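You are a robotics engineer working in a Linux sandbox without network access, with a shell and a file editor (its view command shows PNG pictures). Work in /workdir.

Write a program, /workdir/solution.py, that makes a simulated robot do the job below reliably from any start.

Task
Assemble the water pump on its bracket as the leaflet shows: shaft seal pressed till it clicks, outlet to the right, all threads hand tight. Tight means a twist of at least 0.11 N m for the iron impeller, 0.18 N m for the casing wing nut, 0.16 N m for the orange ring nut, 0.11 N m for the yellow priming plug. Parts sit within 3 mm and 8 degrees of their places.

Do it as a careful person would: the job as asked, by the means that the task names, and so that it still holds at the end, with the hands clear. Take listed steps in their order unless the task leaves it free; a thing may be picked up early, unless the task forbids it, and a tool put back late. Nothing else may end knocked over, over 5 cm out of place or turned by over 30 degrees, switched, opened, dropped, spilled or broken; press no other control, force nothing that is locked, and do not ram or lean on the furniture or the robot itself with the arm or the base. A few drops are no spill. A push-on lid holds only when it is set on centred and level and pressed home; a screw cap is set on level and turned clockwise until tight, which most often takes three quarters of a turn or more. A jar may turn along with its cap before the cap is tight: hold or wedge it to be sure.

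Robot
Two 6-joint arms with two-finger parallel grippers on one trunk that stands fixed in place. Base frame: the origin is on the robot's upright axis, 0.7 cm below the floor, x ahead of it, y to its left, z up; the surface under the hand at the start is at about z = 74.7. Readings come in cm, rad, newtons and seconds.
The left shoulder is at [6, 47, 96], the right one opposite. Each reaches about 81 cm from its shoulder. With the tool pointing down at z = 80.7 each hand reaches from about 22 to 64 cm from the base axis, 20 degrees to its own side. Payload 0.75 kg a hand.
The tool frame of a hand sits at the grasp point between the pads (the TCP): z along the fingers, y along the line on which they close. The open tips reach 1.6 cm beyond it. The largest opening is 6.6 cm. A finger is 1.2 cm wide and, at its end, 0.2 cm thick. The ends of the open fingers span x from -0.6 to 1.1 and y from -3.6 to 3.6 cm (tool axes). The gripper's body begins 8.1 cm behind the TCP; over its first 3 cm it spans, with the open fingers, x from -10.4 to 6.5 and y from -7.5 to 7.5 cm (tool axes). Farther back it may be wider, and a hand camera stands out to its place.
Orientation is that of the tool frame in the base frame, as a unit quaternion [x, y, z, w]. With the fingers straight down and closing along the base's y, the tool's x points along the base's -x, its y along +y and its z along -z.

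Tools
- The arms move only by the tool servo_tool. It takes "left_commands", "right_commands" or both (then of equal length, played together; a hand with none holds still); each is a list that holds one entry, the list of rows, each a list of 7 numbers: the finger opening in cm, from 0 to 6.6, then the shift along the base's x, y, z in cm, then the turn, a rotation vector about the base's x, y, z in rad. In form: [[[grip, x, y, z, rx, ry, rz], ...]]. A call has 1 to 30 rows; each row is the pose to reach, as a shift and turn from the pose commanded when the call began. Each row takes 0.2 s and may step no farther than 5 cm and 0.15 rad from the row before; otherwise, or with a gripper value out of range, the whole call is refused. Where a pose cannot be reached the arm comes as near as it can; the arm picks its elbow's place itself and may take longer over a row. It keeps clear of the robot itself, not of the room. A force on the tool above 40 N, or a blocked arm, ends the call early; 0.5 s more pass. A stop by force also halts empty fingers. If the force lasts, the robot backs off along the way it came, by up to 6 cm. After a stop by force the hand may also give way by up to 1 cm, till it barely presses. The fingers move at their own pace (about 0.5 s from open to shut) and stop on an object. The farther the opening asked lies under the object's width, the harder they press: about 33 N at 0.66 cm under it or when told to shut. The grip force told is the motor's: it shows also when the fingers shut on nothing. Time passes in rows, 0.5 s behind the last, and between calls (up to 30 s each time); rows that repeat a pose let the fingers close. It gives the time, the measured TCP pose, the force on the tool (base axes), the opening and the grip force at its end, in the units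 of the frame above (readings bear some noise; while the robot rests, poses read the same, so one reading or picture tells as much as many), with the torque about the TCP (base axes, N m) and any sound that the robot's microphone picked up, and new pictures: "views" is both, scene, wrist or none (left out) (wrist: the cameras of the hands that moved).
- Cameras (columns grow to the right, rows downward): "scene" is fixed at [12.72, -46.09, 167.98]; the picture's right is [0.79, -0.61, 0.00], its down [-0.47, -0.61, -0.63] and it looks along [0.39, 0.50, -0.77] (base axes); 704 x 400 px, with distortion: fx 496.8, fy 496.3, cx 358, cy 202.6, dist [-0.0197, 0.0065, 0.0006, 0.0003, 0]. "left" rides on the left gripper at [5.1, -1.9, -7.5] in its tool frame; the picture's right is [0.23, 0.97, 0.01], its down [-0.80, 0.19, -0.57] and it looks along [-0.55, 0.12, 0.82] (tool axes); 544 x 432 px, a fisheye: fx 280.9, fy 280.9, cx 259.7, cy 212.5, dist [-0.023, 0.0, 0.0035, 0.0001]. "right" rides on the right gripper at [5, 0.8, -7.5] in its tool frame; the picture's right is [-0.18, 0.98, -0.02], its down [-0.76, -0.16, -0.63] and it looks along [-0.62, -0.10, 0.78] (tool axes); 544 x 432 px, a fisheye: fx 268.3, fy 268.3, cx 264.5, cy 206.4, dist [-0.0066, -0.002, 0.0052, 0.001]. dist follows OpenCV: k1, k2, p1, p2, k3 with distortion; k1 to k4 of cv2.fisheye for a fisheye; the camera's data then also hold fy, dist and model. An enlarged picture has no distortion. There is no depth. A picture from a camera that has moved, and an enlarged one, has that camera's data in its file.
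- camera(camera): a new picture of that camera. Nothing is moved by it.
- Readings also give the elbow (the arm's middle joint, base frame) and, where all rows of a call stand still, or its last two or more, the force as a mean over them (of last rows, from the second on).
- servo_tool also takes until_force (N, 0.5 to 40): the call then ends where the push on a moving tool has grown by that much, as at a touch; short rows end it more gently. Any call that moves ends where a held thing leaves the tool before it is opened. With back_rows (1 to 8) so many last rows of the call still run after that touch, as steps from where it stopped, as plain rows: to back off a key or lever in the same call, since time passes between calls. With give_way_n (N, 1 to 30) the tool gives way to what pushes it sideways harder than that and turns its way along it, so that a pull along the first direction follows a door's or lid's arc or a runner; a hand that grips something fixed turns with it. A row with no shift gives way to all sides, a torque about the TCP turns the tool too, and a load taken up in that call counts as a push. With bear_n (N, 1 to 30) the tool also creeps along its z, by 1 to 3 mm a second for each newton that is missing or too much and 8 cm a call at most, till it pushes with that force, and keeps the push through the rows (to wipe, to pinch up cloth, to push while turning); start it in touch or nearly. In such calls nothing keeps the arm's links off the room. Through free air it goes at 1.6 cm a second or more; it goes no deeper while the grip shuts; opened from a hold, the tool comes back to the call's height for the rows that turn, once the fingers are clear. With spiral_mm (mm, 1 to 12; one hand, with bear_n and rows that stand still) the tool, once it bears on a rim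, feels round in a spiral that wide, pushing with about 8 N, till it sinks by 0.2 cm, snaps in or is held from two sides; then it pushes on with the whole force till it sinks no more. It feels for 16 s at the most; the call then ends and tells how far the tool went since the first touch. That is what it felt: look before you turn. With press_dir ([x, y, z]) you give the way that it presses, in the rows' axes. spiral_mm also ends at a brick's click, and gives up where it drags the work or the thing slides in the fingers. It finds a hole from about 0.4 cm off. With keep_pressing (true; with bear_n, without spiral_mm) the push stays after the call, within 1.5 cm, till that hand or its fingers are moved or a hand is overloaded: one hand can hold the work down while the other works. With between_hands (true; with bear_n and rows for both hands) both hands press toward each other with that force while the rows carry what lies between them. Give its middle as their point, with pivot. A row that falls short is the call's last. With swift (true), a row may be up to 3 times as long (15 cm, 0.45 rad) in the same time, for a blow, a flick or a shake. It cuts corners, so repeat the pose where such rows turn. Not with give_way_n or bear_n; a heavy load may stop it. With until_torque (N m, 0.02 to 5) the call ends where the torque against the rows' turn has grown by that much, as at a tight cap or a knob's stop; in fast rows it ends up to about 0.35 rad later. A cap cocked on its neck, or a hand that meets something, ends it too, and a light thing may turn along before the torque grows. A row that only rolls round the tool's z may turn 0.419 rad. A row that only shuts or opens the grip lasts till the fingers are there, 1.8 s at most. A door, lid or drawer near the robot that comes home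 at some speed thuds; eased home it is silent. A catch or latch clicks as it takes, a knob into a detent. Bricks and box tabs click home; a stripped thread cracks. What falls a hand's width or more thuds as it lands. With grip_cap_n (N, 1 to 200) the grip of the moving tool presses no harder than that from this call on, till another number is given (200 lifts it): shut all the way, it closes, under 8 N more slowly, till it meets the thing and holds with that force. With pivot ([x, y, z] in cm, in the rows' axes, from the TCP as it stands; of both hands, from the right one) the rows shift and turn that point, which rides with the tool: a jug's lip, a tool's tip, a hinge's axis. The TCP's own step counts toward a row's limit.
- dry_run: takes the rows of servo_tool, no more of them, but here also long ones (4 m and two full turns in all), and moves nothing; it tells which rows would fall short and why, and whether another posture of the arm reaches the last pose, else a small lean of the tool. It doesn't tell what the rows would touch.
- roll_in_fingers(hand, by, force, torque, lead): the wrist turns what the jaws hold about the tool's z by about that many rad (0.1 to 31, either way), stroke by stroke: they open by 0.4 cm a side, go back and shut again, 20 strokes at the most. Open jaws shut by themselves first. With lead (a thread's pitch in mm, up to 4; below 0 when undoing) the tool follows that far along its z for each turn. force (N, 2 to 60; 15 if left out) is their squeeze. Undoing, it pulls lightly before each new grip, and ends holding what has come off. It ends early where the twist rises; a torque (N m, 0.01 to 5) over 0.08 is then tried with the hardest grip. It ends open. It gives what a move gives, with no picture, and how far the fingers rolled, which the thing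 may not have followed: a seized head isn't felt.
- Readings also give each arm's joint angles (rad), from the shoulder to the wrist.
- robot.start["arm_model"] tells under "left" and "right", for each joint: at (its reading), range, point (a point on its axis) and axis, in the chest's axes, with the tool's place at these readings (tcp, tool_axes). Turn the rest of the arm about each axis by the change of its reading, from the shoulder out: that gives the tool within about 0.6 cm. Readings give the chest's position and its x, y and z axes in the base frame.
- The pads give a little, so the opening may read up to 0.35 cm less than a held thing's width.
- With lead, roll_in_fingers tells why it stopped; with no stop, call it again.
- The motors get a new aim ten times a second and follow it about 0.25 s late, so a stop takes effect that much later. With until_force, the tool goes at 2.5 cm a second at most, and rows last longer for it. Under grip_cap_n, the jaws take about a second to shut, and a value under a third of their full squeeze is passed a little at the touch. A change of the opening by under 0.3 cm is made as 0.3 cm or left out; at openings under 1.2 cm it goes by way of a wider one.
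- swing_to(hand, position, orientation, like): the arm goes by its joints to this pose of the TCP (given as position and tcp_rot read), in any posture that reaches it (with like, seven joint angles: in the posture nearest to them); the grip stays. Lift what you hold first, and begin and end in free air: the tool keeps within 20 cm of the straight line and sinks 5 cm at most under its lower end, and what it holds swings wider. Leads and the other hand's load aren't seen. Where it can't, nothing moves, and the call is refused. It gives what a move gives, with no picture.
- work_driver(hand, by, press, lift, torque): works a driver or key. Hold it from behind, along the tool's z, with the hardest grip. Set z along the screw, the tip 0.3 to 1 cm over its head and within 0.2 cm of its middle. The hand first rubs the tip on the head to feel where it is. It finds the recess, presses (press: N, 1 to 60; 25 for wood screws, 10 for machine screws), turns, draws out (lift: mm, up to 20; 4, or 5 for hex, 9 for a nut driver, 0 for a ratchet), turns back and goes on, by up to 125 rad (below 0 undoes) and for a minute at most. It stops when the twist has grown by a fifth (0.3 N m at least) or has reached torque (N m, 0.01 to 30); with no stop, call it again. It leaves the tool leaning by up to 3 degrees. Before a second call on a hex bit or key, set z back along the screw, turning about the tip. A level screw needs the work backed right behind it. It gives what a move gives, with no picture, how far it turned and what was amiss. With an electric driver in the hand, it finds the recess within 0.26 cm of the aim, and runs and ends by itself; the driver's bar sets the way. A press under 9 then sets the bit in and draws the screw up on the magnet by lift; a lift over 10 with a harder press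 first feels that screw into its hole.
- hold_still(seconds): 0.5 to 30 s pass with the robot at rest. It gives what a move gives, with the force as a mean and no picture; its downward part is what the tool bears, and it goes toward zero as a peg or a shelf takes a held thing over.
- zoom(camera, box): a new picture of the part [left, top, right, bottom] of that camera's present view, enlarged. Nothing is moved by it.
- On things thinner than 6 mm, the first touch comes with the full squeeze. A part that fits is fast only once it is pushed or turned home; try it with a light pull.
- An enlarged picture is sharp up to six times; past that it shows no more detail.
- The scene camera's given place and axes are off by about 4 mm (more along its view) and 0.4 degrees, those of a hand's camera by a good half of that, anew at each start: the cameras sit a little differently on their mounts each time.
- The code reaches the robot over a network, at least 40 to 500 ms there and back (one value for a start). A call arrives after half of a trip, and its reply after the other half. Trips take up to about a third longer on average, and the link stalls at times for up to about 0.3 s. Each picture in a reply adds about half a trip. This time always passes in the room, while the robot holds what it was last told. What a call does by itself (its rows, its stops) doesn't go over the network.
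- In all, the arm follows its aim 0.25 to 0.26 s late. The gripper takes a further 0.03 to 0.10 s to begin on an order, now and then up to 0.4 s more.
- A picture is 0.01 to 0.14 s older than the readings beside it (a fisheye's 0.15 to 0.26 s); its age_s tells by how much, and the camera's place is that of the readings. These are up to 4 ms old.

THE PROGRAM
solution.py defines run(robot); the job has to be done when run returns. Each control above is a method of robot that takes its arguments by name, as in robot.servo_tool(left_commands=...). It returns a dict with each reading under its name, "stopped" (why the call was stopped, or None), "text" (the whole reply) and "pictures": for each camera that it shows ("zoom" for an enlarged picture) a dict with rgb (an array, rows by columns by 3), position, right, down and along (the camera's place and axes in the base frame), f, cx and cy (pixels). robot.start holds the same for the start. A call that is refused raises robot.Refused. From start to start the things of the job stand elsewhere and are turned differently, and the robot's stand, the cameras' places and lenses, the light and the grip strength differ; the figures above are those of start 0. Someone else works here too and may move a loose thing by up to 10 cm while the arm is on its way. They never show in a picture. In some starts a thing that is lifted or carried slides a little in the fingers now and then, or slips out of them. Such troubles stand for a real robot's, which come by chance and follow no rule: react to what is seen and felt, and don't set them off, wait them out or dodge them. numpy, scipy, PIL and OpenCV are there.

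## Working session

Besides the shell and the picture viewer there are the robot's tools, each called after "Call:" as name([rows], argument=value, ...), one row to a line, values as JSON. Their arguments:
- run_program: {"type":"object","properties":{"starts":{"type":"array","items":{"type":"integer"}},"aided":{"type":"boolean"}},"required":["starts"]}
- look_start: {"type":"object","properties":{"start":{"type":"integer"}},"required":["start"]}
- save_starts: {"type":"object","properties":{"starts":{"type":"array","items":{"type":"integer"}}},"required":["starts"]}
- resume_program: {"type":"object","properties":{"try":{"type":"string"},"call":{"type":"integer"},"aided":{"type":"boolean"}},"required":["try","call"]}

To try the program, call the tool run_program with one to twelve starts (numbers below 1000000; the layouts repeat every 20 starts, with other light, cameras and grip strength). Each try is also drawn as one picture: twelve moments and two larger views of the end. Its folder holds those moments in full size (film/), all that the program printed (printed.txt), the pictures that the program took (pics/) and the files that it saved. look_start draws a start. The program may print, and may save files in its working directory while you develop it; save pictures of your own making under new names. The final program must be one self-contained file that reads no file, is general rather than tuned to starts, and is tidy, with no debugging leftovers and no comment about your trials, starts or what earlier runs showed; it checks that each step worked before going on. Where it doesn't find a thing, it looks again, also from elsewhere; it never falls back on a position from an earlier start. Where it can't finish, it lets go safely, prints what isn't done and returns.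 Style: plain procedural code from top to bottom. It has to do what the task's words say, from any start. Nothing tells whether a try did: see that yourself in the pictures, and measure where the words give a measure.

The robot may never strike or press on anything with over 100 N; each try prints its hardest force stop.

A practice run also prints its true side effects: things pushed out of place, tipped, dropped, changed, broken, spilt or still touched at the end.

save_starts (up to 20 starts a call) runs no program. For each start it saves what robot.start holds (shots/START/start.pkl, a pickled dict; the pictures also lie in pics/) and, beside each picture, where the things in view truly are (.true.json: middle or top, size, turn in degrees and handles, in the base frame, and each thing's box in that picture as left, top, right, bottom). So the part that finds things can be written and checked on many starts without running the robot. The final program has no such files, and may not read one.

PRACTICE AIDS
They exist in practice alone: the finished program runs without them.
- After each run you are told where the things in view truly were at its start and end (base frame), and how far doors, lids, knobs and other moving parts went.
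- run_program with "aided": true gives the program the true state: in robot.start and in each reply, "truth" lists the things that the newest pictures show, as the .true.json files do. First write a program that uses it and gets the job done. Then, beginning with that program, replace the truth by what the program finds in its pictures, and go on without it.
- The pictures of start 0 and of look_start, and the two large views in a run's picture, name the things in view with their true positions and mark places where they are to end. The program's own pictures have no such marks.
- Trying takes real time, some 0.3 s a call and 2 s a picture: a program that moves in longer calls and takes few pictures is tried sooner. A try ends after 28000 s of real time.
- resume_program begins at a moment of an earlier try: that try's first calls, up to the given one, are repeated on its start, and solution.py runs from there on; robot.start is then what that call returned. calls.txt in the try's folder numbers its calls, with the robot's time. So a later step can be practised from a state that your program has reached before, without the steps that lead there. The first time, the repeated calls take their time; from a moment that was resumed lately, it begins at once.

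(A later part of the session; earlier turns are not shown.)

```bash
cd /workdir/dev; cat src/40_plan.py; cat src/45_handle.py
```

```text
# ---------------------------------------------------------------- choosing grips

ALL_ROUND = np.arange(24) * np.pi / 12


def pinch(height, width, depth, floor, directions=range(0, 180, 15), price=0.0, aside=0.0, tipped=0.0, along=0.0):
    """A way to hold a part: at that height and width, that deep between the fingers, which stay above the floor."""
    directions = np.radians(np.r_[directions, np.add(directions, 180)])
    return dict(height=height, width=width, depth=depth, floor=floor, directions=directions, price=price,
                aside=aside, tipped=tipped, along=along)


PINCHES = {
    "seal": [pinch(0.83, 2.45, 0.4, 0.28)],
    "shim": [pinch(0.1, 2.23, 0.1, -0.01)],
    "impeller": [pinch(2.05, 1.92, 0.45, 1.48)],
    "gasket": [pinch(0.15, 0.6, 0.15, -0.01, aside=side) for side in (4.9, -4.9)],
    "diffuser": [pinch(4.2, 3.04, 0.6, 3.4)],
    "neck ring": [*[pinch(0.32, 0.64, 0.22, 0.06, aside=side) for side in (1.92, -1.92)],
                  pinch(0.32, 4.4, 0.22, 0.06, price=25.0)],
    "casing": [pinch(5.7, 4.0, 0.8, 4.5)],
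    "wing nut": [pinch(0.6, 1.2, 0.3, 0.15, [-20, -10, 0, 10, 20]),
                 *[pinch(0.6, 1.25, 0.3, 0.25, [-20, 20], 1.5, tipped=angle) for angle in (0.17, -0.17)],
                 pinch(1.05, 2.85, 0.55, 0.2, [90], 0.5), pinch(1.05, 2.8, 0.55, 0.2, [80, 100, 110], 1.0),
                 *[pinch(1.05, 2.85, 0.55, 0.3, [80, 100], 2.0, tipped=angle) for angle in (0.14, -0.14)]],
    "washer": [pinch(0.125, 2.2, 0.125, -0.01)],
    "plug": [pinch(2.25, 0.5, 0.5, 1.6, [0]), pinch(2.5, 0.5, 0.3, 1.6, [0], 1.0), pinch(2.25, 0.75, 0.5, 1.6, [-10, 10], 1.5),
             pinch(2.2, 2.18, 0.5, 1.6, [90], 1.0), pinch(2.2, 2.18, 0.5, 1.6, [80, 100], 1.5),
             pinch(1.28, 2.25, 0.4, -1, price=2.0),
             *[pinch(1.43, 2.85 + abs(angle), 0.3 - abs(angle), -1, [0, 90], 3.0 + 5 * abs(angle), tipped=side * QUARTER + angle)
               for side in (1, -1) for angle in (0, 0.33, -0.33)]],
    "valve": [pinch(1.7, 1.58, 0.45, 1.15)],
    "hose tail": [pinch(3.2, 2.4, 0.8, 0.6)],
    "ring nut": [pinch(1.1, 5.16, 0.6, 0.3)],
}
# more holds on a wing nut: by one wing, for one that lies on its side, and aslant the wings, which is steady only on the stud
CARRYING_PINCHES = [pinch(1.2, 0.25, 0.35, 0.75, [0], along=1.15), pinch(1.2, 0.25, 0.35, 0.75, [0], 1.5, along=-1.15),
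                    pinch(1.0, 2.8, 0.35, 0.2, [77, 103], 2.0), pinch(0.98, 2.85, 0.2, 0.2, [82, 90, 98], 2.5),
                    *[pinch(0.74, 1.5, 0.4, -1, [0], 4.0, tipped=side * 1.42) for side in (1, -1)]]
TURNING_PINCHES = [pinch(1.05, width, 0.55, 0.2, [direction], 2.0 + 5 * abs(angle), tipped=angle)
                   for direction, width in ((120, 2.6), (130, 2.25), (140, 1.7)) for angle in (0, 0.17, -0.17)]


@cache
def grips_of(kind, turning=False):
    """Tool poses in the part's own frame, the widths that they hold, and how poor they are."""
    size, found = ROOM["size"], []
    for way in PINCHES[kind] + (TURNING_PINCHES if turning else CARRYING_PINCHES) * (kind == "wing nut"):
        direction, lean = combinations(way["directions"], np.r_[-3.1:-1.25:0.2, -1.2:1.25:0.1, 1.3:3.2:0.2])
        sine = abs(np.sin(lean))
        too_low = np.maximum(way["depth"] * np.maximum(np.cos(lean), 0) + 0.5 * sine - way["height"] + way["floor"], 0)
        to_corner = np.minimum(too_low / (sine + 1e-6), 1.3 * sine)
        spot = TIP + np.c_[to_corner * np.sign(lean), np.full(len(lean), way["aside"] * size),
                           too_low - to_corner * sine - way["depth"]]
        tools = (spin(2, direction) @ frame(shift=np.array([way["along"], 0, way["height"]]) * size) @ spin(0, way["tipped"])
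                 @ spin(1, np.pi - lean) @ frame(shift=-spot))
        points = gripper_points(way["width"] * size + 0.2)
        fits = distance_to(kind, np.eye(4), carry_points(tools, points[points[:, 2] > -4][::2])).min(1) > -0.02
        found.append((tools[fits], np.full(fits.sum(), way["width"] * size), way["price"] + 6 * (to_corner * sine)[fits]))
    return [np.concatenate(column) for column in zip(*found)]


def grip_costs(hand, kind, pose, lift=1.5):
    """For each grip on the part at that pose, how awkward it is there and that much higher, the things around it aside."""
    tools, widths = pose @ grips_of(kind)[0], grips_of(kind)[1]
    lowest = skin_of(kind, pose)[:, 2].min()
    tips = carry_points(tools, [TIP])[:, 0, 2] - (abs(tools[:, 2, 0]) + (widths + 0.5) * abs(tools[:, 2, 1])) / 2
    corners = np.vstack([piece["corners"].reshape(-1, 3) for piece in SHAPES["gripper"]])
    fine = ((tools[:, 2, 2] < -0.3) & (abs(tools[:, 2, 1]) < 0.45) & (tips > lowest - 0.17)
            & (carry_points(tools, corners)[..., 2].min(1) > np.clip(lowest, ROOM["bench"], ROOM["bench"] + 1) + 0.5))
    costs = np.full(len(tools), np.inf)
    costs[fine] = (np.maximum(strain(hand, tools[fine]), strain(hand, shifted(tools[fine], lift * UP)))
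                   + 1.5 * np.arccos(-tools[fine, 2, 2].clip(-1)) ** 2 + 12 * tools[fine, 2, 1] ** 2)
    if kind == "casing":
        over = overreach(hand, tools)
        costs += np.where(over < 3, 0.5 * over ** 2, 1.5 * over if lift < 2 else np.inf)
    return costs


def overreach(hand, tools):
    """By how much the arm is stretched farther than is good for lifting the heavy casing."""
    reach = norm(tools[..., :2, 3] - ARM[hand]["shoulder"][:2], axis=-1)
    return np.maximum(0.435 * reach + 0.565 * norm(wrist_offset(hand, tools), axis=-1) - 58.7, 0)


def free_spots(name):
    """The best empty places on the bench that both hands reach."""
    spots = np.column_stack(combinations(np.arange(29, 43, 1.5), np.arange(-15, 15.1, 1.5), [ROOM["bench"] + 1]))
    stretch = np.max([norm(spots[:, :2] - ARM[hand]["shoulder"][:2], axis=1) for hand in HANDS], axis=0)
    merit = np.minimum(room_at(spots, name, 14) - radius_of(kind_of(name)), 7) - 0.2 * norm(spots[:, :2] - [34, 0], axis=1)
    return spots[np.argsort(3 * np.maximum(stretch - 65, 0) * (name == "casing") - merit)[:40]] - UP


def resting_poses(name):
    """Poses in which the part can be set down on an empty place, to be taken anew; from a small tilt it rights itself."""
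    kind, pose = BODY[name]["kind"], BODY[name]["pose"]
    tilt = tilt_of(pose)
    tilts = [] if kind == "plug" else [0, 0.55, -0.55] if tilt > 0.8 else [0]
    if tilt > (2.3 if kind == "plug" else 1.9):
        tilts += [1.7, -1.7]
    lies = [frame(shift=-middle_of(kind, pose)) @ pose] * bool(tilt > 0.8) + list(spin(0, tilts))
    turns = np.concatenate([frame(np.outer(ALL_ROUND[::2], UP), -UP * skin_of(kind, lie)[:, 2].min()) @ lie
                            for lie in lies or [np.eye(4)]])
    poses = frame(shift=free_spots(name)) @ turns[:, None]
    room = np.array([room_at(skin_of(kind, places)[:, ::3], name, 0.8).min(1) for places in poses])
    return poses[np.arange(len(poses)), room.argmax(1)][room.max(1) > room.max() - 0.3]


def staleness(name, tools):
    """For each tool pose, how like it is to those with which the part has been tried before."""
    return sum(np.maximum(1 - norm((tools - tried) * [0.9, 0.9, 0.9, 0.2], axis=(1, 2)), 0)
               for other, tried in PAST["grips"] if other == name)


def plan_carry(name, seats, askew=0.0):
    """The part's next move, to a seat or to a stop on the bench: its cost, the hand, the grip and its width, and the goal."""
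    kind, lying = BODY[name]["kind"], BODY[name]["pose"]
    pose = turned(lying, middle_of(kind, lying), askew)
    tools, widths, prices = grips_of(kind)
    goals = np.concatenate([seats, resting_poses(name)])
    clear_at = SEATS[kind].entry + 0.4 if kind == "neck ring" else 0.7 * SEATS[kind].down
    ends = np.concatenate([shifted(seats, clear_at * UP), goals[len(seats):]])
    taking = np.array([grip_costs(hand, kind, pose) for hand in HANDS]) + prices + 3 * staleness(name, pose @ tools)
    giving = np.array([[grip_costs(hand, kind, goal, SEATS[kind].entry + 0.7) for hand in HANDS] for goal in goals])
    for number, seat in enumerate(seats):
        giving[number] += staleness(name, seat @ tools)
    if kind == "wing nut":    # held other than by one wing, it tips over in the fingers when it meets the stud
        giving[:len(seats)] += 4.5 * (widths > 0.4)
        taking += 30 * abs(askew) * (widths > 2)
    elif kind in TIGHT:
        giving[:len(seats)] += sum(np.minimum(np.roll(giving[:len(seats)], back, 0), 4) for back in (1, 2, 3, 4)) / 4
    known = {}

    def cramped(place, grip):
        tool = place @ tools[grip]
        key = (np.round(tool, 2) + 0.0).tobytes(), widths[grip]
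        if key not in known:
            known[key] = price_of(crowding(shifted(tool, np.outer([0, 1.2, 2.5], UP)), widths[grip] + [0, 0.8], name).max())
            if known[key] < 20:
                screens = standing(name) + gripper_solids(shifted(tool, UP / 2), widths[grip])[:2]
                seen = in_sight(skin_of(kind, place)[::9] + UP / 2, carry_points(tool, [5, 0, -7.5]) + UP / 2, screens)
                known[key] += 6 * (1 - seen.mean()) ** 2
        return known[key]

    onward = np.zeros(len(goals))
    for stop in range(len(seats), len(goals)):
        cost = cheapest(giving[:len(seats)] + giving[stop] + prices,
                        lambda seat, _, grip: cramped(ends[seat], grip) + cramped(goals[stop], grip), 12)[1]
        onward[stop] = bool(len(seats)) * (3 + min(cost, 30)) + 0.3 * tilt_of(goals[stop]) ** 3
    index, cost = cheapest(giving + taking + onward[:, None, None], lambda goal, _, grip: (
        cramped(pose, grip) + (cramped(ends[goal], grip) if cramped(pose, grip) < 20 else 0)), 3000)
    if len(seats): say('plan', name, askew, index and (HANDS[index[1]], bool(index[0] < len(seats)), np.degrees(np.pi - tilt_of(np.array([pose, goals[index[0]]]) @ tools[index[2]])).round(), widths[index[2]].round(1)), cost, 'checks', len(known))
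    goal, side, grip = index or (0, 0, 0)
    return cost + 15 * abs(askew), HANDS[side], inv(lying) @ pose @ tools[grip], widths[grip] + 2 * abs(askew), goals[goal]


def choose_move(name, seats):
    """Plan the part's next move; one that lies awkwardly may be gripped askew, so that the fingers turn it into line."""
    move = plan_carry(name, seats)
    if move[0] > 12 and (tilt_of(BODY[name]["pose"]) > 0.3 or kind_of(name) in WINGED):
        move = min([move, *(plan_carry(name, seats, askew) for askew in (0.25, -0.25, 0.55, -0.55))], key=itemgetter(0))
    return move


# ---------------------------------------------------------------- taking and setting down

STIFFNESS = np.array([43.0, 265, 600, 600, 600, 600])    # of the joints, in N m per rad


def squeeze(hand, opening):
    play(hand, [ARM[hand]["aim"]] * 2, opening)


def same_turn(kind, pose, like):
    """The pose turned about the part's own axis, as far as that changes nothing, to be nearest the other one."""
    turn = inv(pose) @ like
    angle = np.arctan2(turn[1, 0] - turn[0, 1], turn[0, 0] + turn[1, 1])
    return pose @ spin(2, angle - wrapped(angle, 2 * np.pi if kind == "casing" else np.pi if kind in WINGED else 1e-6))


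def sway_of(view, screen):
    """How far from its known place the pump shows in this picture."""
    return fit(assembly(), [view], np.repeat([0.001, 0.08], 3), [screen], (6, 3, 1.5))[0]


def sight(hand, name, reach, on_pump=False):
    """Measure anew where the part is. Returns whether it was seen."""
    body = BODY[name]
    kind, old = body["kind"], body["pose"]
    view = close_up(hand, skin_of(kind, old), reach + 0.6 + on_pump)
    if on_pump:
        view["pose"] = inv(sway_of(view, (kind, old))) @ view["pose"]
    guesses = turned(old, middle_of(kind, old), np.arange(-3, 5) * np.pi / 8 if kind in WINGED else 0.0)
    others = [(other["kind"], other["pose"]) for other in BODY.values() if other is not body]
    pose, likeness = recognise(kind, guesses, [view], [reach, reach, 0.25 if on_pump else 0.12], others)
    if not on_pump or likeness < -0.1: say('sight', name, twist_between(old, same_turn(kind, pose, old)) * [57, 57, 57, 10, 10, 10], likeness)
    show('sight', view, [(kind, pose)], standing(name))
    seen = likeness > (-0.22 if on_pump else -0.15)
    if seen:
        body["pose"] = same_turn(kind, pose, old)
    return seen


def levelled(pose):
    """The pose stood upright if it nearly is."""
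    return frame(UP * yaw_of(pose), pose[:3, 3]) if tilt_of(pose) < 0.08 else pose


def depth_of(body, tool):
    """How far the finger tips are below the top of the part."""
    return skin_of(body["kind"], body["pose"])[:, 2].max() - carry_points(tool, TIP)[2]


def way_out(hand, name):
    """The shift that a gripped part needs before it can be lifted: out from under the pump's overhangs, or nearer to the arm."""
    kind, pose, tool = BODY[name]["kind"], BODY[name]["pose"], tool_pose(hand)
    offset, skin = (middle_of(kind, pose) - BODY["bracket"]["pose"][:3, 3]) * [1, 1, 0], skin_of(kind, pose)[::2]
    if kind == "gasket" and norm(offset) < STUD_CIRCLE:
        return -1.3 * offset * (tilt_of(pose) < 0.15) if norm(offset) < 1.3 else STUD_CIRCLE * unit(offset) - offset + 2 * UP
    if kind == "casing" and norm(offset) > 8 and overreach(hand, tool) > 1.5:
        shifts = -overreach(hand, tool) * spin(2, heading(hand, tool[:3, 3]) + np.array([0, 0.3, -0.3, 0.6, -0.6]))[:, :3, 0]
        return max(shifts, key=lambda shift: room_at(np.vstack([skin + shift / 2, skin + shift]), name, 1.0).min())
    column = np.vstack(skin + np.arange(1, 10, 0.5)[:, None, None] * UP)
    shifts = np.outer(np.arange(0, 4.1, 0.5), unit(offset)) * (pose[2, 3] < ROOM["bench"] + 2)
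    return max(shifts, key=lambda shift: min(0.6, *(distance_to(*piece, column + shift).min() for piece in assembly())))


def take(hand, name, grip, width):
    """Go to the part, grip it and lift it."""
    body = BODY[name]
    kind = body["kind"]
    thin = kind in ("shim", "washer") or kind == "wing nut" and tilt_of(body["pose"]) > 1
    soft = kind == "neck ring"
    above = depth_of(body, body["pose"] @ grip) + 0.6
    travel(hand, raised(hand, levelled(body["pose"]) @ grip, above + 1.2), width + 1.0)
    for reach, height in ((0.8, above), (0.25, min(above, 0.45))):
        seen = sight(hand, name, reach)
        goal = levelled(body["pose"]) @ grip
        if not seen or norm(twist_between(tool_pose(hand), goal)[:3]) > 0.45:
            raise Setback(f"the {name} is not where it was")
        if sink(hand, shifted(goal, height * UP), 0.5) > 0.6 and bearing(hand, 4):
            raise Setback(f"something bars the way to the {name}")
        settle(hand, shifted(goal, height * UP), 0.08)
    for last in (False, False, True):
        if sink(hand, shifted(goal, -(0.05 + 0.15 * thin) * UP), 0.2) > 0.1 * thin - 0.28 or last:
            break
        say('overshot', tip_miss(hand, goal) * 10)
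        rise(hand, 1.2)
    say('at grip', tip_miss(hand, goal) * 10, LINK['readings'][hand + '_contact_force'][2])
    squeeze(hand, (width - 0.33) * soft)
    say('gap', gap_of(hand), width, LINK['readings'][hand + '_gripper_force'])
    if shut_on_nothing(hand) or gap_of(hand) > width + 0.3:
        raise Setback(f"the fingers have missed the {name}")
    held, shift = inv(tool_pose(hand)) @ levelled(body["pose"]), way_out(hand, name)
    if shift.any():
        say('way out', shift)
        follow(hand, joints_for(hand, shifted(tool_pose(hand), 0.7 * UP + np.outer([0.2, 1], shift))), pace=1.0)
    if "force" in rise(hand, ROOM["bench"] + 14 - body["pose"][2, 3] if kind == "gasket" else 2.5) or shut_on_nothing(hand):
        raise Setback(f"the {name} does not come up")
    body.update(hand=hand, held=held)
    if kind != "gasket":
        watch(hand)


def watch(hand, seat=None):
    """Measure how the part sits in the fingers and, given its seat, where that is from this posture."""
    body, tool = load_of(hand), tool_pose(hand)
    kind, pose = body["kind"], tool @ body["held"]
    view = close_up(hand, np.vstack([skin_of(kind, pose), skin_of(kind, pose if seat is None else seat)]), 1.0)
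    found, likeness = recognise(kind, pose, [view], [0.6 if kind == "neck ring" else 0.3] * 2 + [0.3], assembly(), 0.1)
    if likeness < -0.12 and in_sight(skin_of(kind, pose), view["pose"][:3, 3], assembly()).mean() < 0.35:    # behind a stud
        found, likeness = pose, 0.0
    elif likeness < -0.05:
        hinge = tool @ frame(shift=TIP)
        guesses = [turned(hinge @ spin(1, tilt) @ inv(hinge) @ pose, hinge[:3, 3], turn)
                   for tilt, turn in zip(*combinations(np.arange(-0.8, 0.9, 0.2), [-0.35, 0, 0.35]))]
        slipped, better = recognise(kind, guesses, [view], [0.8, 0.8, 0.8], assembly(), 0.15, 4)
        if better > likeness + 0.03:
            found, likeness = slipped, better
    found = same_turn(kind, fit([(kind, found)], [view], np.repeat([0.05, 0.1], 3), assembly(), (2, 1.2))[0] @ found, pose)
    play_left = max(distance_to(*finger, skin_of(kind, found)).min() for finger in gripper_solids(tool, gap_of(hand))[:2])
    change = twist_between(body['held'], inv(tool) @ found) * [57, 57, 57, 10, 10, 10]; show('watch', view, [(kind, found)], assembly())
    if seat is None or likeness < -0.25 or play_left > 0.45: say('watch', change.round(1), likeness, play_left)
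    if likeness < -0.25 or play_left > 0.45 or shut_on_nothing(hand):
        raise Setback(f"the {kind} is not seen in the fingers")
    body.update(pose=found, held=inv(tool) @ found)
    if seat is None:
        return None
    seen = sway_of(view, (kind, found)) @ seat
    say('watch', change.round(1), likeness, 'sway', ((seen - seat)[:3, 3] * 10).round(1), 'off', (twist_between(seen, found) * [57, 57, 57, 10, 10, 10]).round(1))
    if kind == "plug" and in_sight(skin_of("washer", BODY["washer"]["pose"]), view["pose"][:3, 3],
                                   [(kind, found), *hands_in(view)]).mean() > 0.5:
        if not (sight(hand, "washer", 0.4, True) and on_guide("washer", 0.45)):
            raise Setback("the washer has shifted")
        say('washer', (BODY["washer"]["pose"] - seats_of('washer')[0])[:3, 3] * 10)
    return seen


def let_go(hand, opening=None):
    """Open the fingers, by default just as far as the held part needs."""
    body = load_of(hand)
    if body:
        body.update(hand=None, pose=tool_pose(hand) @ body["held"])
    squeeze(hand, opening or gap_of(hand) + {"neck ring": 0.75, "gasket": 0.5}.get(body and body["kind"], 1.0))


def set_down(hand, goal):
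    body = load_of(hand)
    tool = goal @ inv(body["held"])
    travel(hand, raised(hand, tool, 1.2))
    sink(hand, shifted(tool, -0.3 * UP), 0.25, 0.3)
    let_go(hand)
    rise(hand, depth_of(body, tool_pose(hand)) + 2)


def wiggle(hand):
    """Let the finger tips feel round in a small spiral."""
    angles, radii = np.arange(29) * np.pi / 4, np.interp(np.arange(29), [0, 18, 25, 28], [0.03, 0.14, 0.14, 0])
    turns = frame(spin(2, angles)[:, :3, 0] * radii[:, None] / (TOOL_LENGTH + TIP[2]))
    play(hand, ARM[hand]["aim"] @ frame(shift=-TOOL_LENGTH * UP) @ turns @ frame(shift=TOOL_LENGTH * UP))


def insert(hand, name, seat):
    """Lower the held part over its guide until it is down and centred."""
    body = BODY[name]
    _, entry, enough, lowest = np.multiply(SEATS[body["kind"]], ROOM["size"])

    def tool_for(above):
        lead = (BODY["washer"]["pose"] - seat)[:3, 3] * [1, 1, 0] if name == "plug" and above > 0.8 else 0
        tool = shifted(seen, above * UP + lead) @ inv(body["held"])
        if (tool[2, 2] > -0.25 or norm(wrist_offset(hand, tool)) > 60
                or crowding(shifted(tool, 1.2 * UP), gap_of(hand), name) > 1.2):
            raise Setback(f"the {name} has turned in the fingers")
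        return tool

    seen, height = seat, entry
    travel(hand, raised(hand, tool_for(lowest), height + 1.5 - lowest))
    seen = watch(hand, seat)
    for count in range(12):
        follow(hand, joints_for(hand, tool_for(height + 0.8)), pace=1.0)
        sink(hand, tool_for(height + 0.35), 0.3)
        seen = shifted(watch(hand, seat), spin(2, 2.4 * count)[:3, 0] * 0.015 * max(count - 3, 0) * (height > enough))
        settle(hand, tool_for(height + 0.2), 0.05, 8)
        say('aligned', (tip_miss(hand, tool_for(height)) * 10).round(1))
        for above in [above for above in (height - 0.25, height - 0.5) if above > lowest + 0.25] + [lowest]:
            goal = tool_for(above)
            if sink(hand, goal, *((0.15, 0.7) if above > height - 0.6 else (0.3, 0.4))) > max(0.1, enough - above):
                before = tip_miss(hand, goal)
                wiggle(hand)
                say('wiggle', above, before * 10, tip_miss(hand, goal) * 10, LINK['readings'][hand + '_contact_force'][2])
            ended = above == lowest or tip_miss(hand, goal)[2] < -0.2
            if ended or body["kind"] == "wing nut":
                say('down', (tip_miss(hand, tool_for(lowest)) * 10).round(1), LINK['readings'][hand + '_contact_force'], near_truth(body))
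                seen = watch(hand, seat)
            if ended or tilt_of(body["pose"]) > 0.12:
                break
        *aside, height = (body["pose"] - seen)[:3, 3]
        if height < enough and tilt_of(body["pose"]) < 0.2 and norm(aside) < CENTRED.get(name, 0.8) * (0.6 + 0.05 * count):
            return
        if tilt_of(body["pose"]) > 0.12:
            height = entry
    raise Setback(f"the {name} does not go on")


def lay_gasket(hand, seat):
    """Lower the limp gasket between the studs, land its far side beyond the lip and draw it back against it."""
    tool = seat @ inv(BODY["gasket"]["held"])
    across = unit((seat[:3, 3] - carry_points(tool, TIP)) * [1, 1, 0])
    travel(hand, raised(hand, tool, 7.5 + DROOP))
    for height, lead, step in ((6.9, -0.1, 0.4), (1 + DROOP, 0.25, 0.7), (DROOP, 0.4, 0.3), (1.4, 0.1, 0.25), (0.9, 0, 0.25)):
        goal = raised(hand, shifted(tool, lead * across), height)
        sink(hand, goal, step)
        say('gasket', height, tip_miss(hand, goal) * 10, near_truth(dict(BODY['gasket'], pose=seat)))
        if shut_on_nothing(hand):
            raise Setback("the gasket has slipped out")
        if height == 1 + DROOP:
            tool = sway_of(close_up(hand, skin_of("gasket", seat), 1.0), ("gasket", shifted(seat, DROOP * UP))) @ tool


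def clicked():
    return LINK["heard"].endswith(("snap", "click"))


def press_home(hand):
    """Bear down on the held part, each time harder or a little to another side, until it is heard to snap in."""
    aim, joints, tip = ARM[hand]["aim"], joints_now(hand), frame(shift=TIP)
    levers = twist_between(forward(hand, joints) @ tip, forward(hand, joints + 1e-4 * np.eye(6)) @ tip)[:, 3:] / 1e-2
    for count, force in enumerate((20, 20, 23, 23, 26, 26, 29, 32)):
        push = spin(2, joints[0] + 2.4 * (count - 1))[:3, :3] @ [-5 * (count > 0), 0, -force]
        shares = np.interp(np.arange(28), [0, 15, 19, 26], [0, 1, 1, 0])
        if play(hand, forward(hand, inverse(hand, aim) + np.outer(shares, levers @ push / STIFFNESS))):
            play(hand, aim)
        say('press', force, LINK['heard'], LINK['readings'][hand + '_position'], LINK['readings'][hand + '_contact_force'])
        if clicked():
            return
        rise(hand, 0.5)
        play(hand, aim)
    raise Setback("the seal has not clicked")


def nudge_gasket(seat):
    """Push the gasket off the lip: set the shut fingers beside it where it stands out, and open them."""
    body = BODY["gasket"]
    tools, _, prices = grips_of("gasket")
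    off = (body["pose"] - seat)[:3, 3] * [1, 1, 0]
    outward = unit((carry_points(seat @ tools, [TIP])[:, 0] - seat[:3, 3]) * [1, 1, 0])
    goals = shifted(seat @ tools, outward * (0.8 + norm(off)) + 0.06 * UP)
    costs = np.array([grip_costs(hand, "gasket", seat) for hand in HANDS]) + prices + 30 * (1 - outward @ unit(off))
    index, cost = cheapest(costs, lambda _, grip: price_of(
        crowding(shifted(goals[grip], np.outer([0.4, 2, 4], UP)), [0, 1.2], "gasket").max()))
    if cost > 25:
        raise Setback("no finger gets beside the gasket")
    hand, goal = HANDS[index[0]], goals[index[1]]
    travel(hand, raised(hand, goal, 1.5), 0)
    sink(hand, goal, 0.3)
    for _ in range(8):
        if 0.12 < norm(tip_miss(hand, goal) * [1, 1, 2]) < 1:
            trim(hand, goal)
    say('nudge', hand, off * 10, cost, tip_miss(hand, goal) * 10)
    squeeze(hand, 1.0 + 2 * norm(off))
    squeeze(hand, 0)
    rise(hand, 5, FULL_OPEN / 4)
    return hand
```

```bash
cd /workdir/dev; cat devtail.py; cat t_blk.py; cat src/15_shapes.py; ls; cat sh.py
```

```text
# ---------------------------------------------------------------- dev only
import pickle, time, traceback, sys, os, resource, copy
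np.set_printoptions(precision=2, suppress=True, linewidth=170)
DEV = dict(n=0, t0=time.time(), log=None, truth={}, pics=0)
_command = command
def command(name, **arguments):
    reply = _command(name, **arguments)
    DEV['n'] += 1
    DEV['pics'] += len(reply.get('pictures') or {})
    if reply.get('truth'): DEV['truth'] = reply['truth']
    if DEV['log']:
        slim = {k: v for k, v in reply.items() if k != 'pictures'}
        slim['pictures'] = {c: {a: b for a, b in p.items() if a != 'rgb'} for c, p in (reply.get('pictures') or {}).items()}
        pickle.dump((DEV['n'], name, arguments, slim), DEV['log']); DEV['log'].flush()
    return reply
def say(*a):
    line = ' '.join(f'{x:.2f}' if isinstance(x, float) else str(x) for x in a)
    if DEV.get('out'):
        DEV['out'].write(f"[{DEV['n']} c{time.process_time():.0f}] {line}\n"); DEV['out'].flush()
    else: print(line)
def pack(v):
    return dict({k: x for k, x in v.items() if k not in ('rgb', 'soft', 'energy', 'flat')}, jpg=cv2.imencode('.png', v['rgb'])[1])
_run = run
def run(robot):
    DEV['log'] = open('log.pkl', 'wb'); DEV['out'] = open('out.txt', 'w'); DEV['truth'] = robot.start.get('truth')
    pickle.dump(robot.start, DEV['log'])
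    try:
        experiment(robot)
    except BaseException:
        say(traceback.format_exc()); print(traceback.format_exc()[-400:])
    print(f"real {time.time()-DEV['t0']:.0f} cpu {time.process_time():.0f} pics {DEV['pics']} mem {resource.getrusage(0).ru_maxrss//1024}")

def draw(v, solids, screens=(), col=(255, 0, 255), im=None, count=1200):
    im = v['rgb'].copy() if im is None else im
    for p in visible_edges(solids, v, screens, count)[1]: cv2.circle(im, tuple((p * 16).round().astype(int)), 10, col, -1, cv2.LINE_AA, 4)
    return im
KINDS={'brass shim':'shim','cream diffuser':'diffuser','red neck ring':'neck ring','check valve':'valve','grey hose tail':'hose tail','green plug washer':'washer','shaft seal':'seal','iron impeller':'impeller','orange ring nut':'ring nut','large casing gasket':'gasket','blue pump casing':'casing','casing wing nut':'wing nut','yellow priming plug':'plug'}

_as_view = as_view
def as_view(camera, picture): return dict(_as_view(camera, picture), n=DEV['n'])
def slim(v): return {k: x for k, x in v.items() if k not in ('rgb', 'soft', 'energy', 'flat')}
def show(tag, view, solids, screens=()):
    if DEV['log']:
        with open('shows.pkl', 'ab') as f: pickle.dump((tag, slim(view), solids, screens, ROOM['size']), f)
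def dump(tag):
    R = dict(ROOM, views=[slim(v) for v in ROOM.get('views', [])])
    pickle.dump((ARM, R, BODY, DEV['n']), open(f"state_{DEV['n']}.pkl", 'wb')); say('STATE', tag)
def restore(robot, path):
    A, R, B, DEV['n'] = pickle.load(open(path, 'rb')); ARM.update(A); ROOM.update(R); BODY.clear(); BODY.update(B); LINK.update(robot=robot, readings=robot.start, heard="")
def tail(r): return ' | '.join(l[:130] for l in r['text'].split('\n') if (l.startswith(('heard', 'stopped', 'note')) or ':' not in l[:24]) and 'joints allow' not in l)
def true_of(word): return [(t['centre'], t.get('turn'), t.get('size')) for t in (DEV['truth'] or []) if word in t['name']]
def near_truth(body):
    T = [t for t in (DEV['truth'] or []) if KINDS.get(t['name']) == body['kind']]
    t = min(T, key=lambda t: norm(body['pose'][:3, 3] - t['centre']), default=None)
    return (t['centre'], t.get('yaw'), t.get('tilt')) if t else ''
def auto_restore(robot, pattern):
    import glob
    def miss(path):
        A = pickle.load(open(path, 'rb'))[0]
        return sum(norm(A[h]['aim'][:3, 3] - robot.start[h + '_position']) for h in HANDS)
    path = min((p for q in pattern.split() for p in glob.glob('/workdir/runs/' + q.replace(':', '_start').replace('=', '/state_') + '.pkl')), key=miss)
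    restore(robot, path); say('restored', path)
def step(f, name):
    if name not in BODY: attempt(find_again, name)
    dump(f'{name} {f.__name__}')
    if not attempt(f, name):
        attempt(free_hands)
        if name in BODY: attempt(look_again, name)
        return False
    return True
def pic(tag, hand, point, r):
    show(tag, close_up(hand, point, r), [])
from lib import *
import sys
def where(run, state, calls, name):
    load_state(run, state)
    start, *L = readlog(run)
    for n, nm, a, r in L:
        if n in calls:
            LINK['readings'] = r
            hand = 'right' if 'right_commands' in a else 'left'
            tool = tool_pose(hand); own = gripper_points(gap_of(hand)); P = carry_points(tool, own)
            print(n, hand, tool[:3, 3], 'crowd', crowding(tool[None], gap_of(hand), name), r[hand + '_contact_force'], r[hand + '_moment'])
            for nme, b in BODY.items():
                d = distance_to(b['kind'], b['pose'], P)
                S = skin_of(b['kind'], b['pose']); e = np.min([distance_to(*g, S) for g in gripper_solids(tool, gap_of(hand))], 0)
                if min(d.min(), e.min()) < 2.5: print('   ', nme, round(d.min(), 2), own[d.argmin()], P[d.argmin()], '| rev', round(e.min(), 2), carry_points(inv(tool), S[e.argmin()]), S[e.argmin()])
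            d = ROOM['obstacles'].query(P)[0]; print('    obst', round(d.min(), 2), own[d.argmin()], P[d.argmin()], 'bench', (P[:, 2] - ROOM['bench']).min())
if __name__ == '__main__':
    where(rundir(sys.argv[1].replace(':', '_start')), int(sys.argv[2]), list(map(int, sys.argv[4:])), sys.argv[3])


# ---------------------------------------------------------------- the gripper and the kit

ORDER = ["seal", "shim", "impeller", "gasket", "diffuser", "neck ring", "casing", "wing nut 1", "wing nut 2", "wing nut 3",
         "washer", "plug", "valve", "hose tail", "ring nut"]
STUD_ANGLES = np.radians([90, -30, -150])
STUD_CIRCLE = 5.8
STUD_ENDS = np.vstack(carry_points(spin(2, STUD_ANGLES), [[STUD_CIRCLE, 0, height] for height in (5.75, 5, 4.2)]))
PORT = np.array([0, -6.35, 4.28])
QUARTER = np.pi / 2
DROOP = 2.2    # how far the gasket hangs down when it is held by its wall
WINGED = ("wing nut", "plug")
TIP = np.array([0.35, 0.05, 1.5])    # middle of the fingers' ends in the tool frame


def ring(inner, outer, height, bevel):
    return lathe([inner + bevel, 0, outer - bevel, 0, outer, bevel, outer, height - bevel,
                  outer - bevel, height, inner + bevel, height, inner, height - bevel, inner, bevel])


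SHAPES = {
    "finger": [loft((0, -0.505, 0.505, -0.01, 0.15), (-4.6, -2.105, 1.405, 0.45, 2.2)),
               loft((-4.6, -2.1, 1.4, 0.45, 2.2), (-6.5, -3, 2.5, 0.8, 2.6), (-9, -2.5, 1.7, 1.0, 2.7))],
    "gripper": [loft((-7.3, -2.3, 1.9, -7.6, 7.6), (-10.2, -4.1, 1.9, -7.6, 7.6)),
                loft((-10, -4, 2.2, -2.8, 2.8), (-21, -3.5, 3, -3.2, 3.2)),
                loft((-9.4, -11, -9.5, -2.8, 2.8), (-12, -11.8, -3, -2.8, 2.8), (-14, -8.5, -3, -2.8, 2.8)),
                loft((-7, 4.8, 6.4, -3, 3), (-9.4, 1.5, 6.4, -3, 3))],
    "bracket": [lathe([0, -2.75, 4, -2.75, 4, -0.77, 5.5, -0.77, 5.5, 0, 4.5, 0, 4.5, 0.3, 4.4, 0.4, 4.3, 0.4, 4.2, 0.3,
                       4.2, 0, 0.59, 0, 0.59, 2.35, 0.46, 2.5, 0, 2.5]),
                *around(STUD_ANGLES, lathe([0, -0.77, 0.88, -0.77, 0.88, -0.01, 0.29, -0.01, 0.29, 5.8, 0.175, 6, 0, 6],
                                           (STUD_CIRCLE, 0, 0))),
                prism([-7.25, -3.3, 7.25, -3.3, 7.25, -2.75, -7.25, -2.75], 7.25)],
    "seal": [lathe([0.62, 0, 1.25, 0, 1.25, 0.32, 1.12, 0.32, 1.12, 0.87, 1.22, 0.87, 1.22, 1.16, 0.62, 1.16])],
    "shim": [ring(0.615, 1.115, 0.2, 0.042)],
    "impeller": [lathe([0.62, 0, 3.35, 0, 3.35, 0.3, 0.96, 0.3, 0.96, 2.43, 0.81, 2.58, 0, 2.58, 0, 1.4, 0.62, 1.4])],
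    "gasket": [ring(4.55, 5.22, 0.28, 0.05)],
    "diffuser": [lathe([3.7, 0, 4.14, 0, 4.14, 3, 3.94, 3.2, 1.52, 3.2, 1.52, 4.87, 1.42, 4.97, 1.19, 4.97, 1.19, 2.9,
                        3.7, 2.9])],
    "neck ring": [ring(1.6, 2.24, 0.64, 0.06)],
    "casing": [lathe([4.55, 0, 5.2, 0, 5.2, 0.43, 4.92, 0.7, 4.92, 3.64, 4.53, 4.13, 2, 4.13, 2, 6.6, 1.92, 6.73,
                      1.58, 6.73, 1.58, 3.75, 4.55, 3.6]),
               *around(STUD_ANGLES, lathe([0.33, 0, 0.765, 0, 0.765, 4.3, 0.48, 4.3, 0.33, 4.15], (STUD_CIRCLE, 0, 0))),
               lathe([0.8, 4.6, 1.24, 4.6, 1.24, 9.04, 0.8, 9.04], (0, 0, 1.79), (QUARTER, 0, 0)),
               lathe([0.685, -1.6, 1.107, -2, 1.107, 0, 0.685, 0], PORT)],
    "wing nut": [lathe([0.315, 0, 0.67, 0, 0.562, 0.865, 0.315, 0.865]),
                 *around([0, np.pi], prism([0.45, 0.16, 0.67, 0.16, 1.42, 0.78, 1.435, 1.28, 1.325, 1.5, 0.71, 1.5,
                                            0.45, 0.865], 0.124))],
    "washer": [ring(0.68, 1.1, 0.25, 0.045)],
    "plug": [lathe([0, 0, 0.535, 0, 0.655, 0.12, 0.655, 1.08, 1.125, 1.08, 1.125, 1.48, 0, 1.48]),
             prism([-1.09, 1.48, 1.09, 1.48, 1.09, 2.85, -1.09, 2.85], 0.25)],
    "valve": [lathe([0, 0, 1.35, 0, 1.5, 0.15, 1.5, 0.72, 1.98, 0.72, 1.98, 1.02, 0.79, 1.02, 0.79, 2.12, 0.645, 2.27,
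                     0, 2.27])],
    "hose tail": [lathe([0.85, 0, 1.97, 0, 1.97, 0.355, 1.2, 0.355, 1.2, 4.2, 1.055, 4.38, 0.85, 4.38])],
    "ring nut": [lathe([2.05, 0, 2.58, 0, 2.58, 1.92, 2.39, 2.1, 1.27, 2.1, 1.27, 1.72, 2.05, 1.72])],
}
__pycache__
b
ba.py
build.sh
calls.py
cam.py
devtail.py
e1.py
e10.py
e11.py
e12.py
e13.py
e2.py
e3.py
e4.py
e5.py
e6.py
e7.py
e8.py
e9.py
ed.py
final_candidate.py
fiterr.py
fiterr2.py
kin.py
lg
lib.py
m.png
m2.png
m3.png
mont.py
o0
o1
offline.py
p1.py
p2.py
p3.py
p4.py
par
sfm.py
sh.py
src
src_026
src_028
src_029
strip.py
t.py
t1.py
t2.py
t3.py
t4.py
t5.py
t6.py
t7.py
t8.py
t9.py
t_base.py
t_blk.py
t_br.py
t_cal.py
t_cal2.py
t_col.py
t_col2.py
t_col3.py
t_cov.py
t_det.py
t_f2.py
t_fing.py
t_gap.py
t_gk.py
t_hull.py
t_ins.py
t_ins2.py
t_lift.py
t_low.py
t_med.py
t_miss.py
t_nr.py
t_p1.py
t_p2.py
t_p3.py
t_p4.py
t_plan.py
t_rank.py
t_rg.py
t_seal.py
t_servo.py
t_servo2.py
t_servo3.py
t_show.py
t_st.py
t_tq.py
t_tq2.py
t_tr.py
t_trim.py
t_vis.py
t_vis2.py
t_yaw.py
t_yaw2.py
trims.npy
tune.py
"""sh.py size cols RUN:START=filter ...: overlays. filter: tag substrings, a-b call range, or n,n,n"""
from lib import *
ims=[]; size=int(sys.argv[1])
for arg in sys.argv[3:]:
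  runs,f=arg.split('=')
  for run in sorted(glob.glob('/workdir/runs/'+runs.replace(':','_start'))):
    last=None
    for tag,v,solids,screens,ROOM['size'] in shows(run):
        n=v['n']; label=f"{run.split('start')[-1]} {n} {tag} {solids[0][0] if solids else ''}"
        if any((int(x.split('-')[0])<=n<=int(x.split('-')[-1])) if x[0].isdigit() else x in label for x in f.split(',')):
            v=with_rgb(run,v); k=size/v['rgb'].shape[1]
            im=ims.pop() if last==n else cv2.resize(v['rgb'],None,fx=k,fy=k,interpolation=cv2.INTER_AREA)
            if solids and not os.environ.get('RAW'):
                for p in visible_edges(solids,v,screens,int(size*.7))[1]: cv2.circle(im,tuple((((p+.5)*k-.5)*16).round().astype(int)),6,(0,255,255) if last==n else (255,0,255),-1,cv2.LINE_AA,4)
            if last!=n: cv2.putText(im,label,(2,11),0,.4,(0,0,0),3); cv2.putText(im,label,(2,11),0,.4,(255,255,0),1)
            ims.append(im); last=n
print(len(ims)); mont(ims[:48],'m.png',min(len(ims),int(sys.argv[2])))
```

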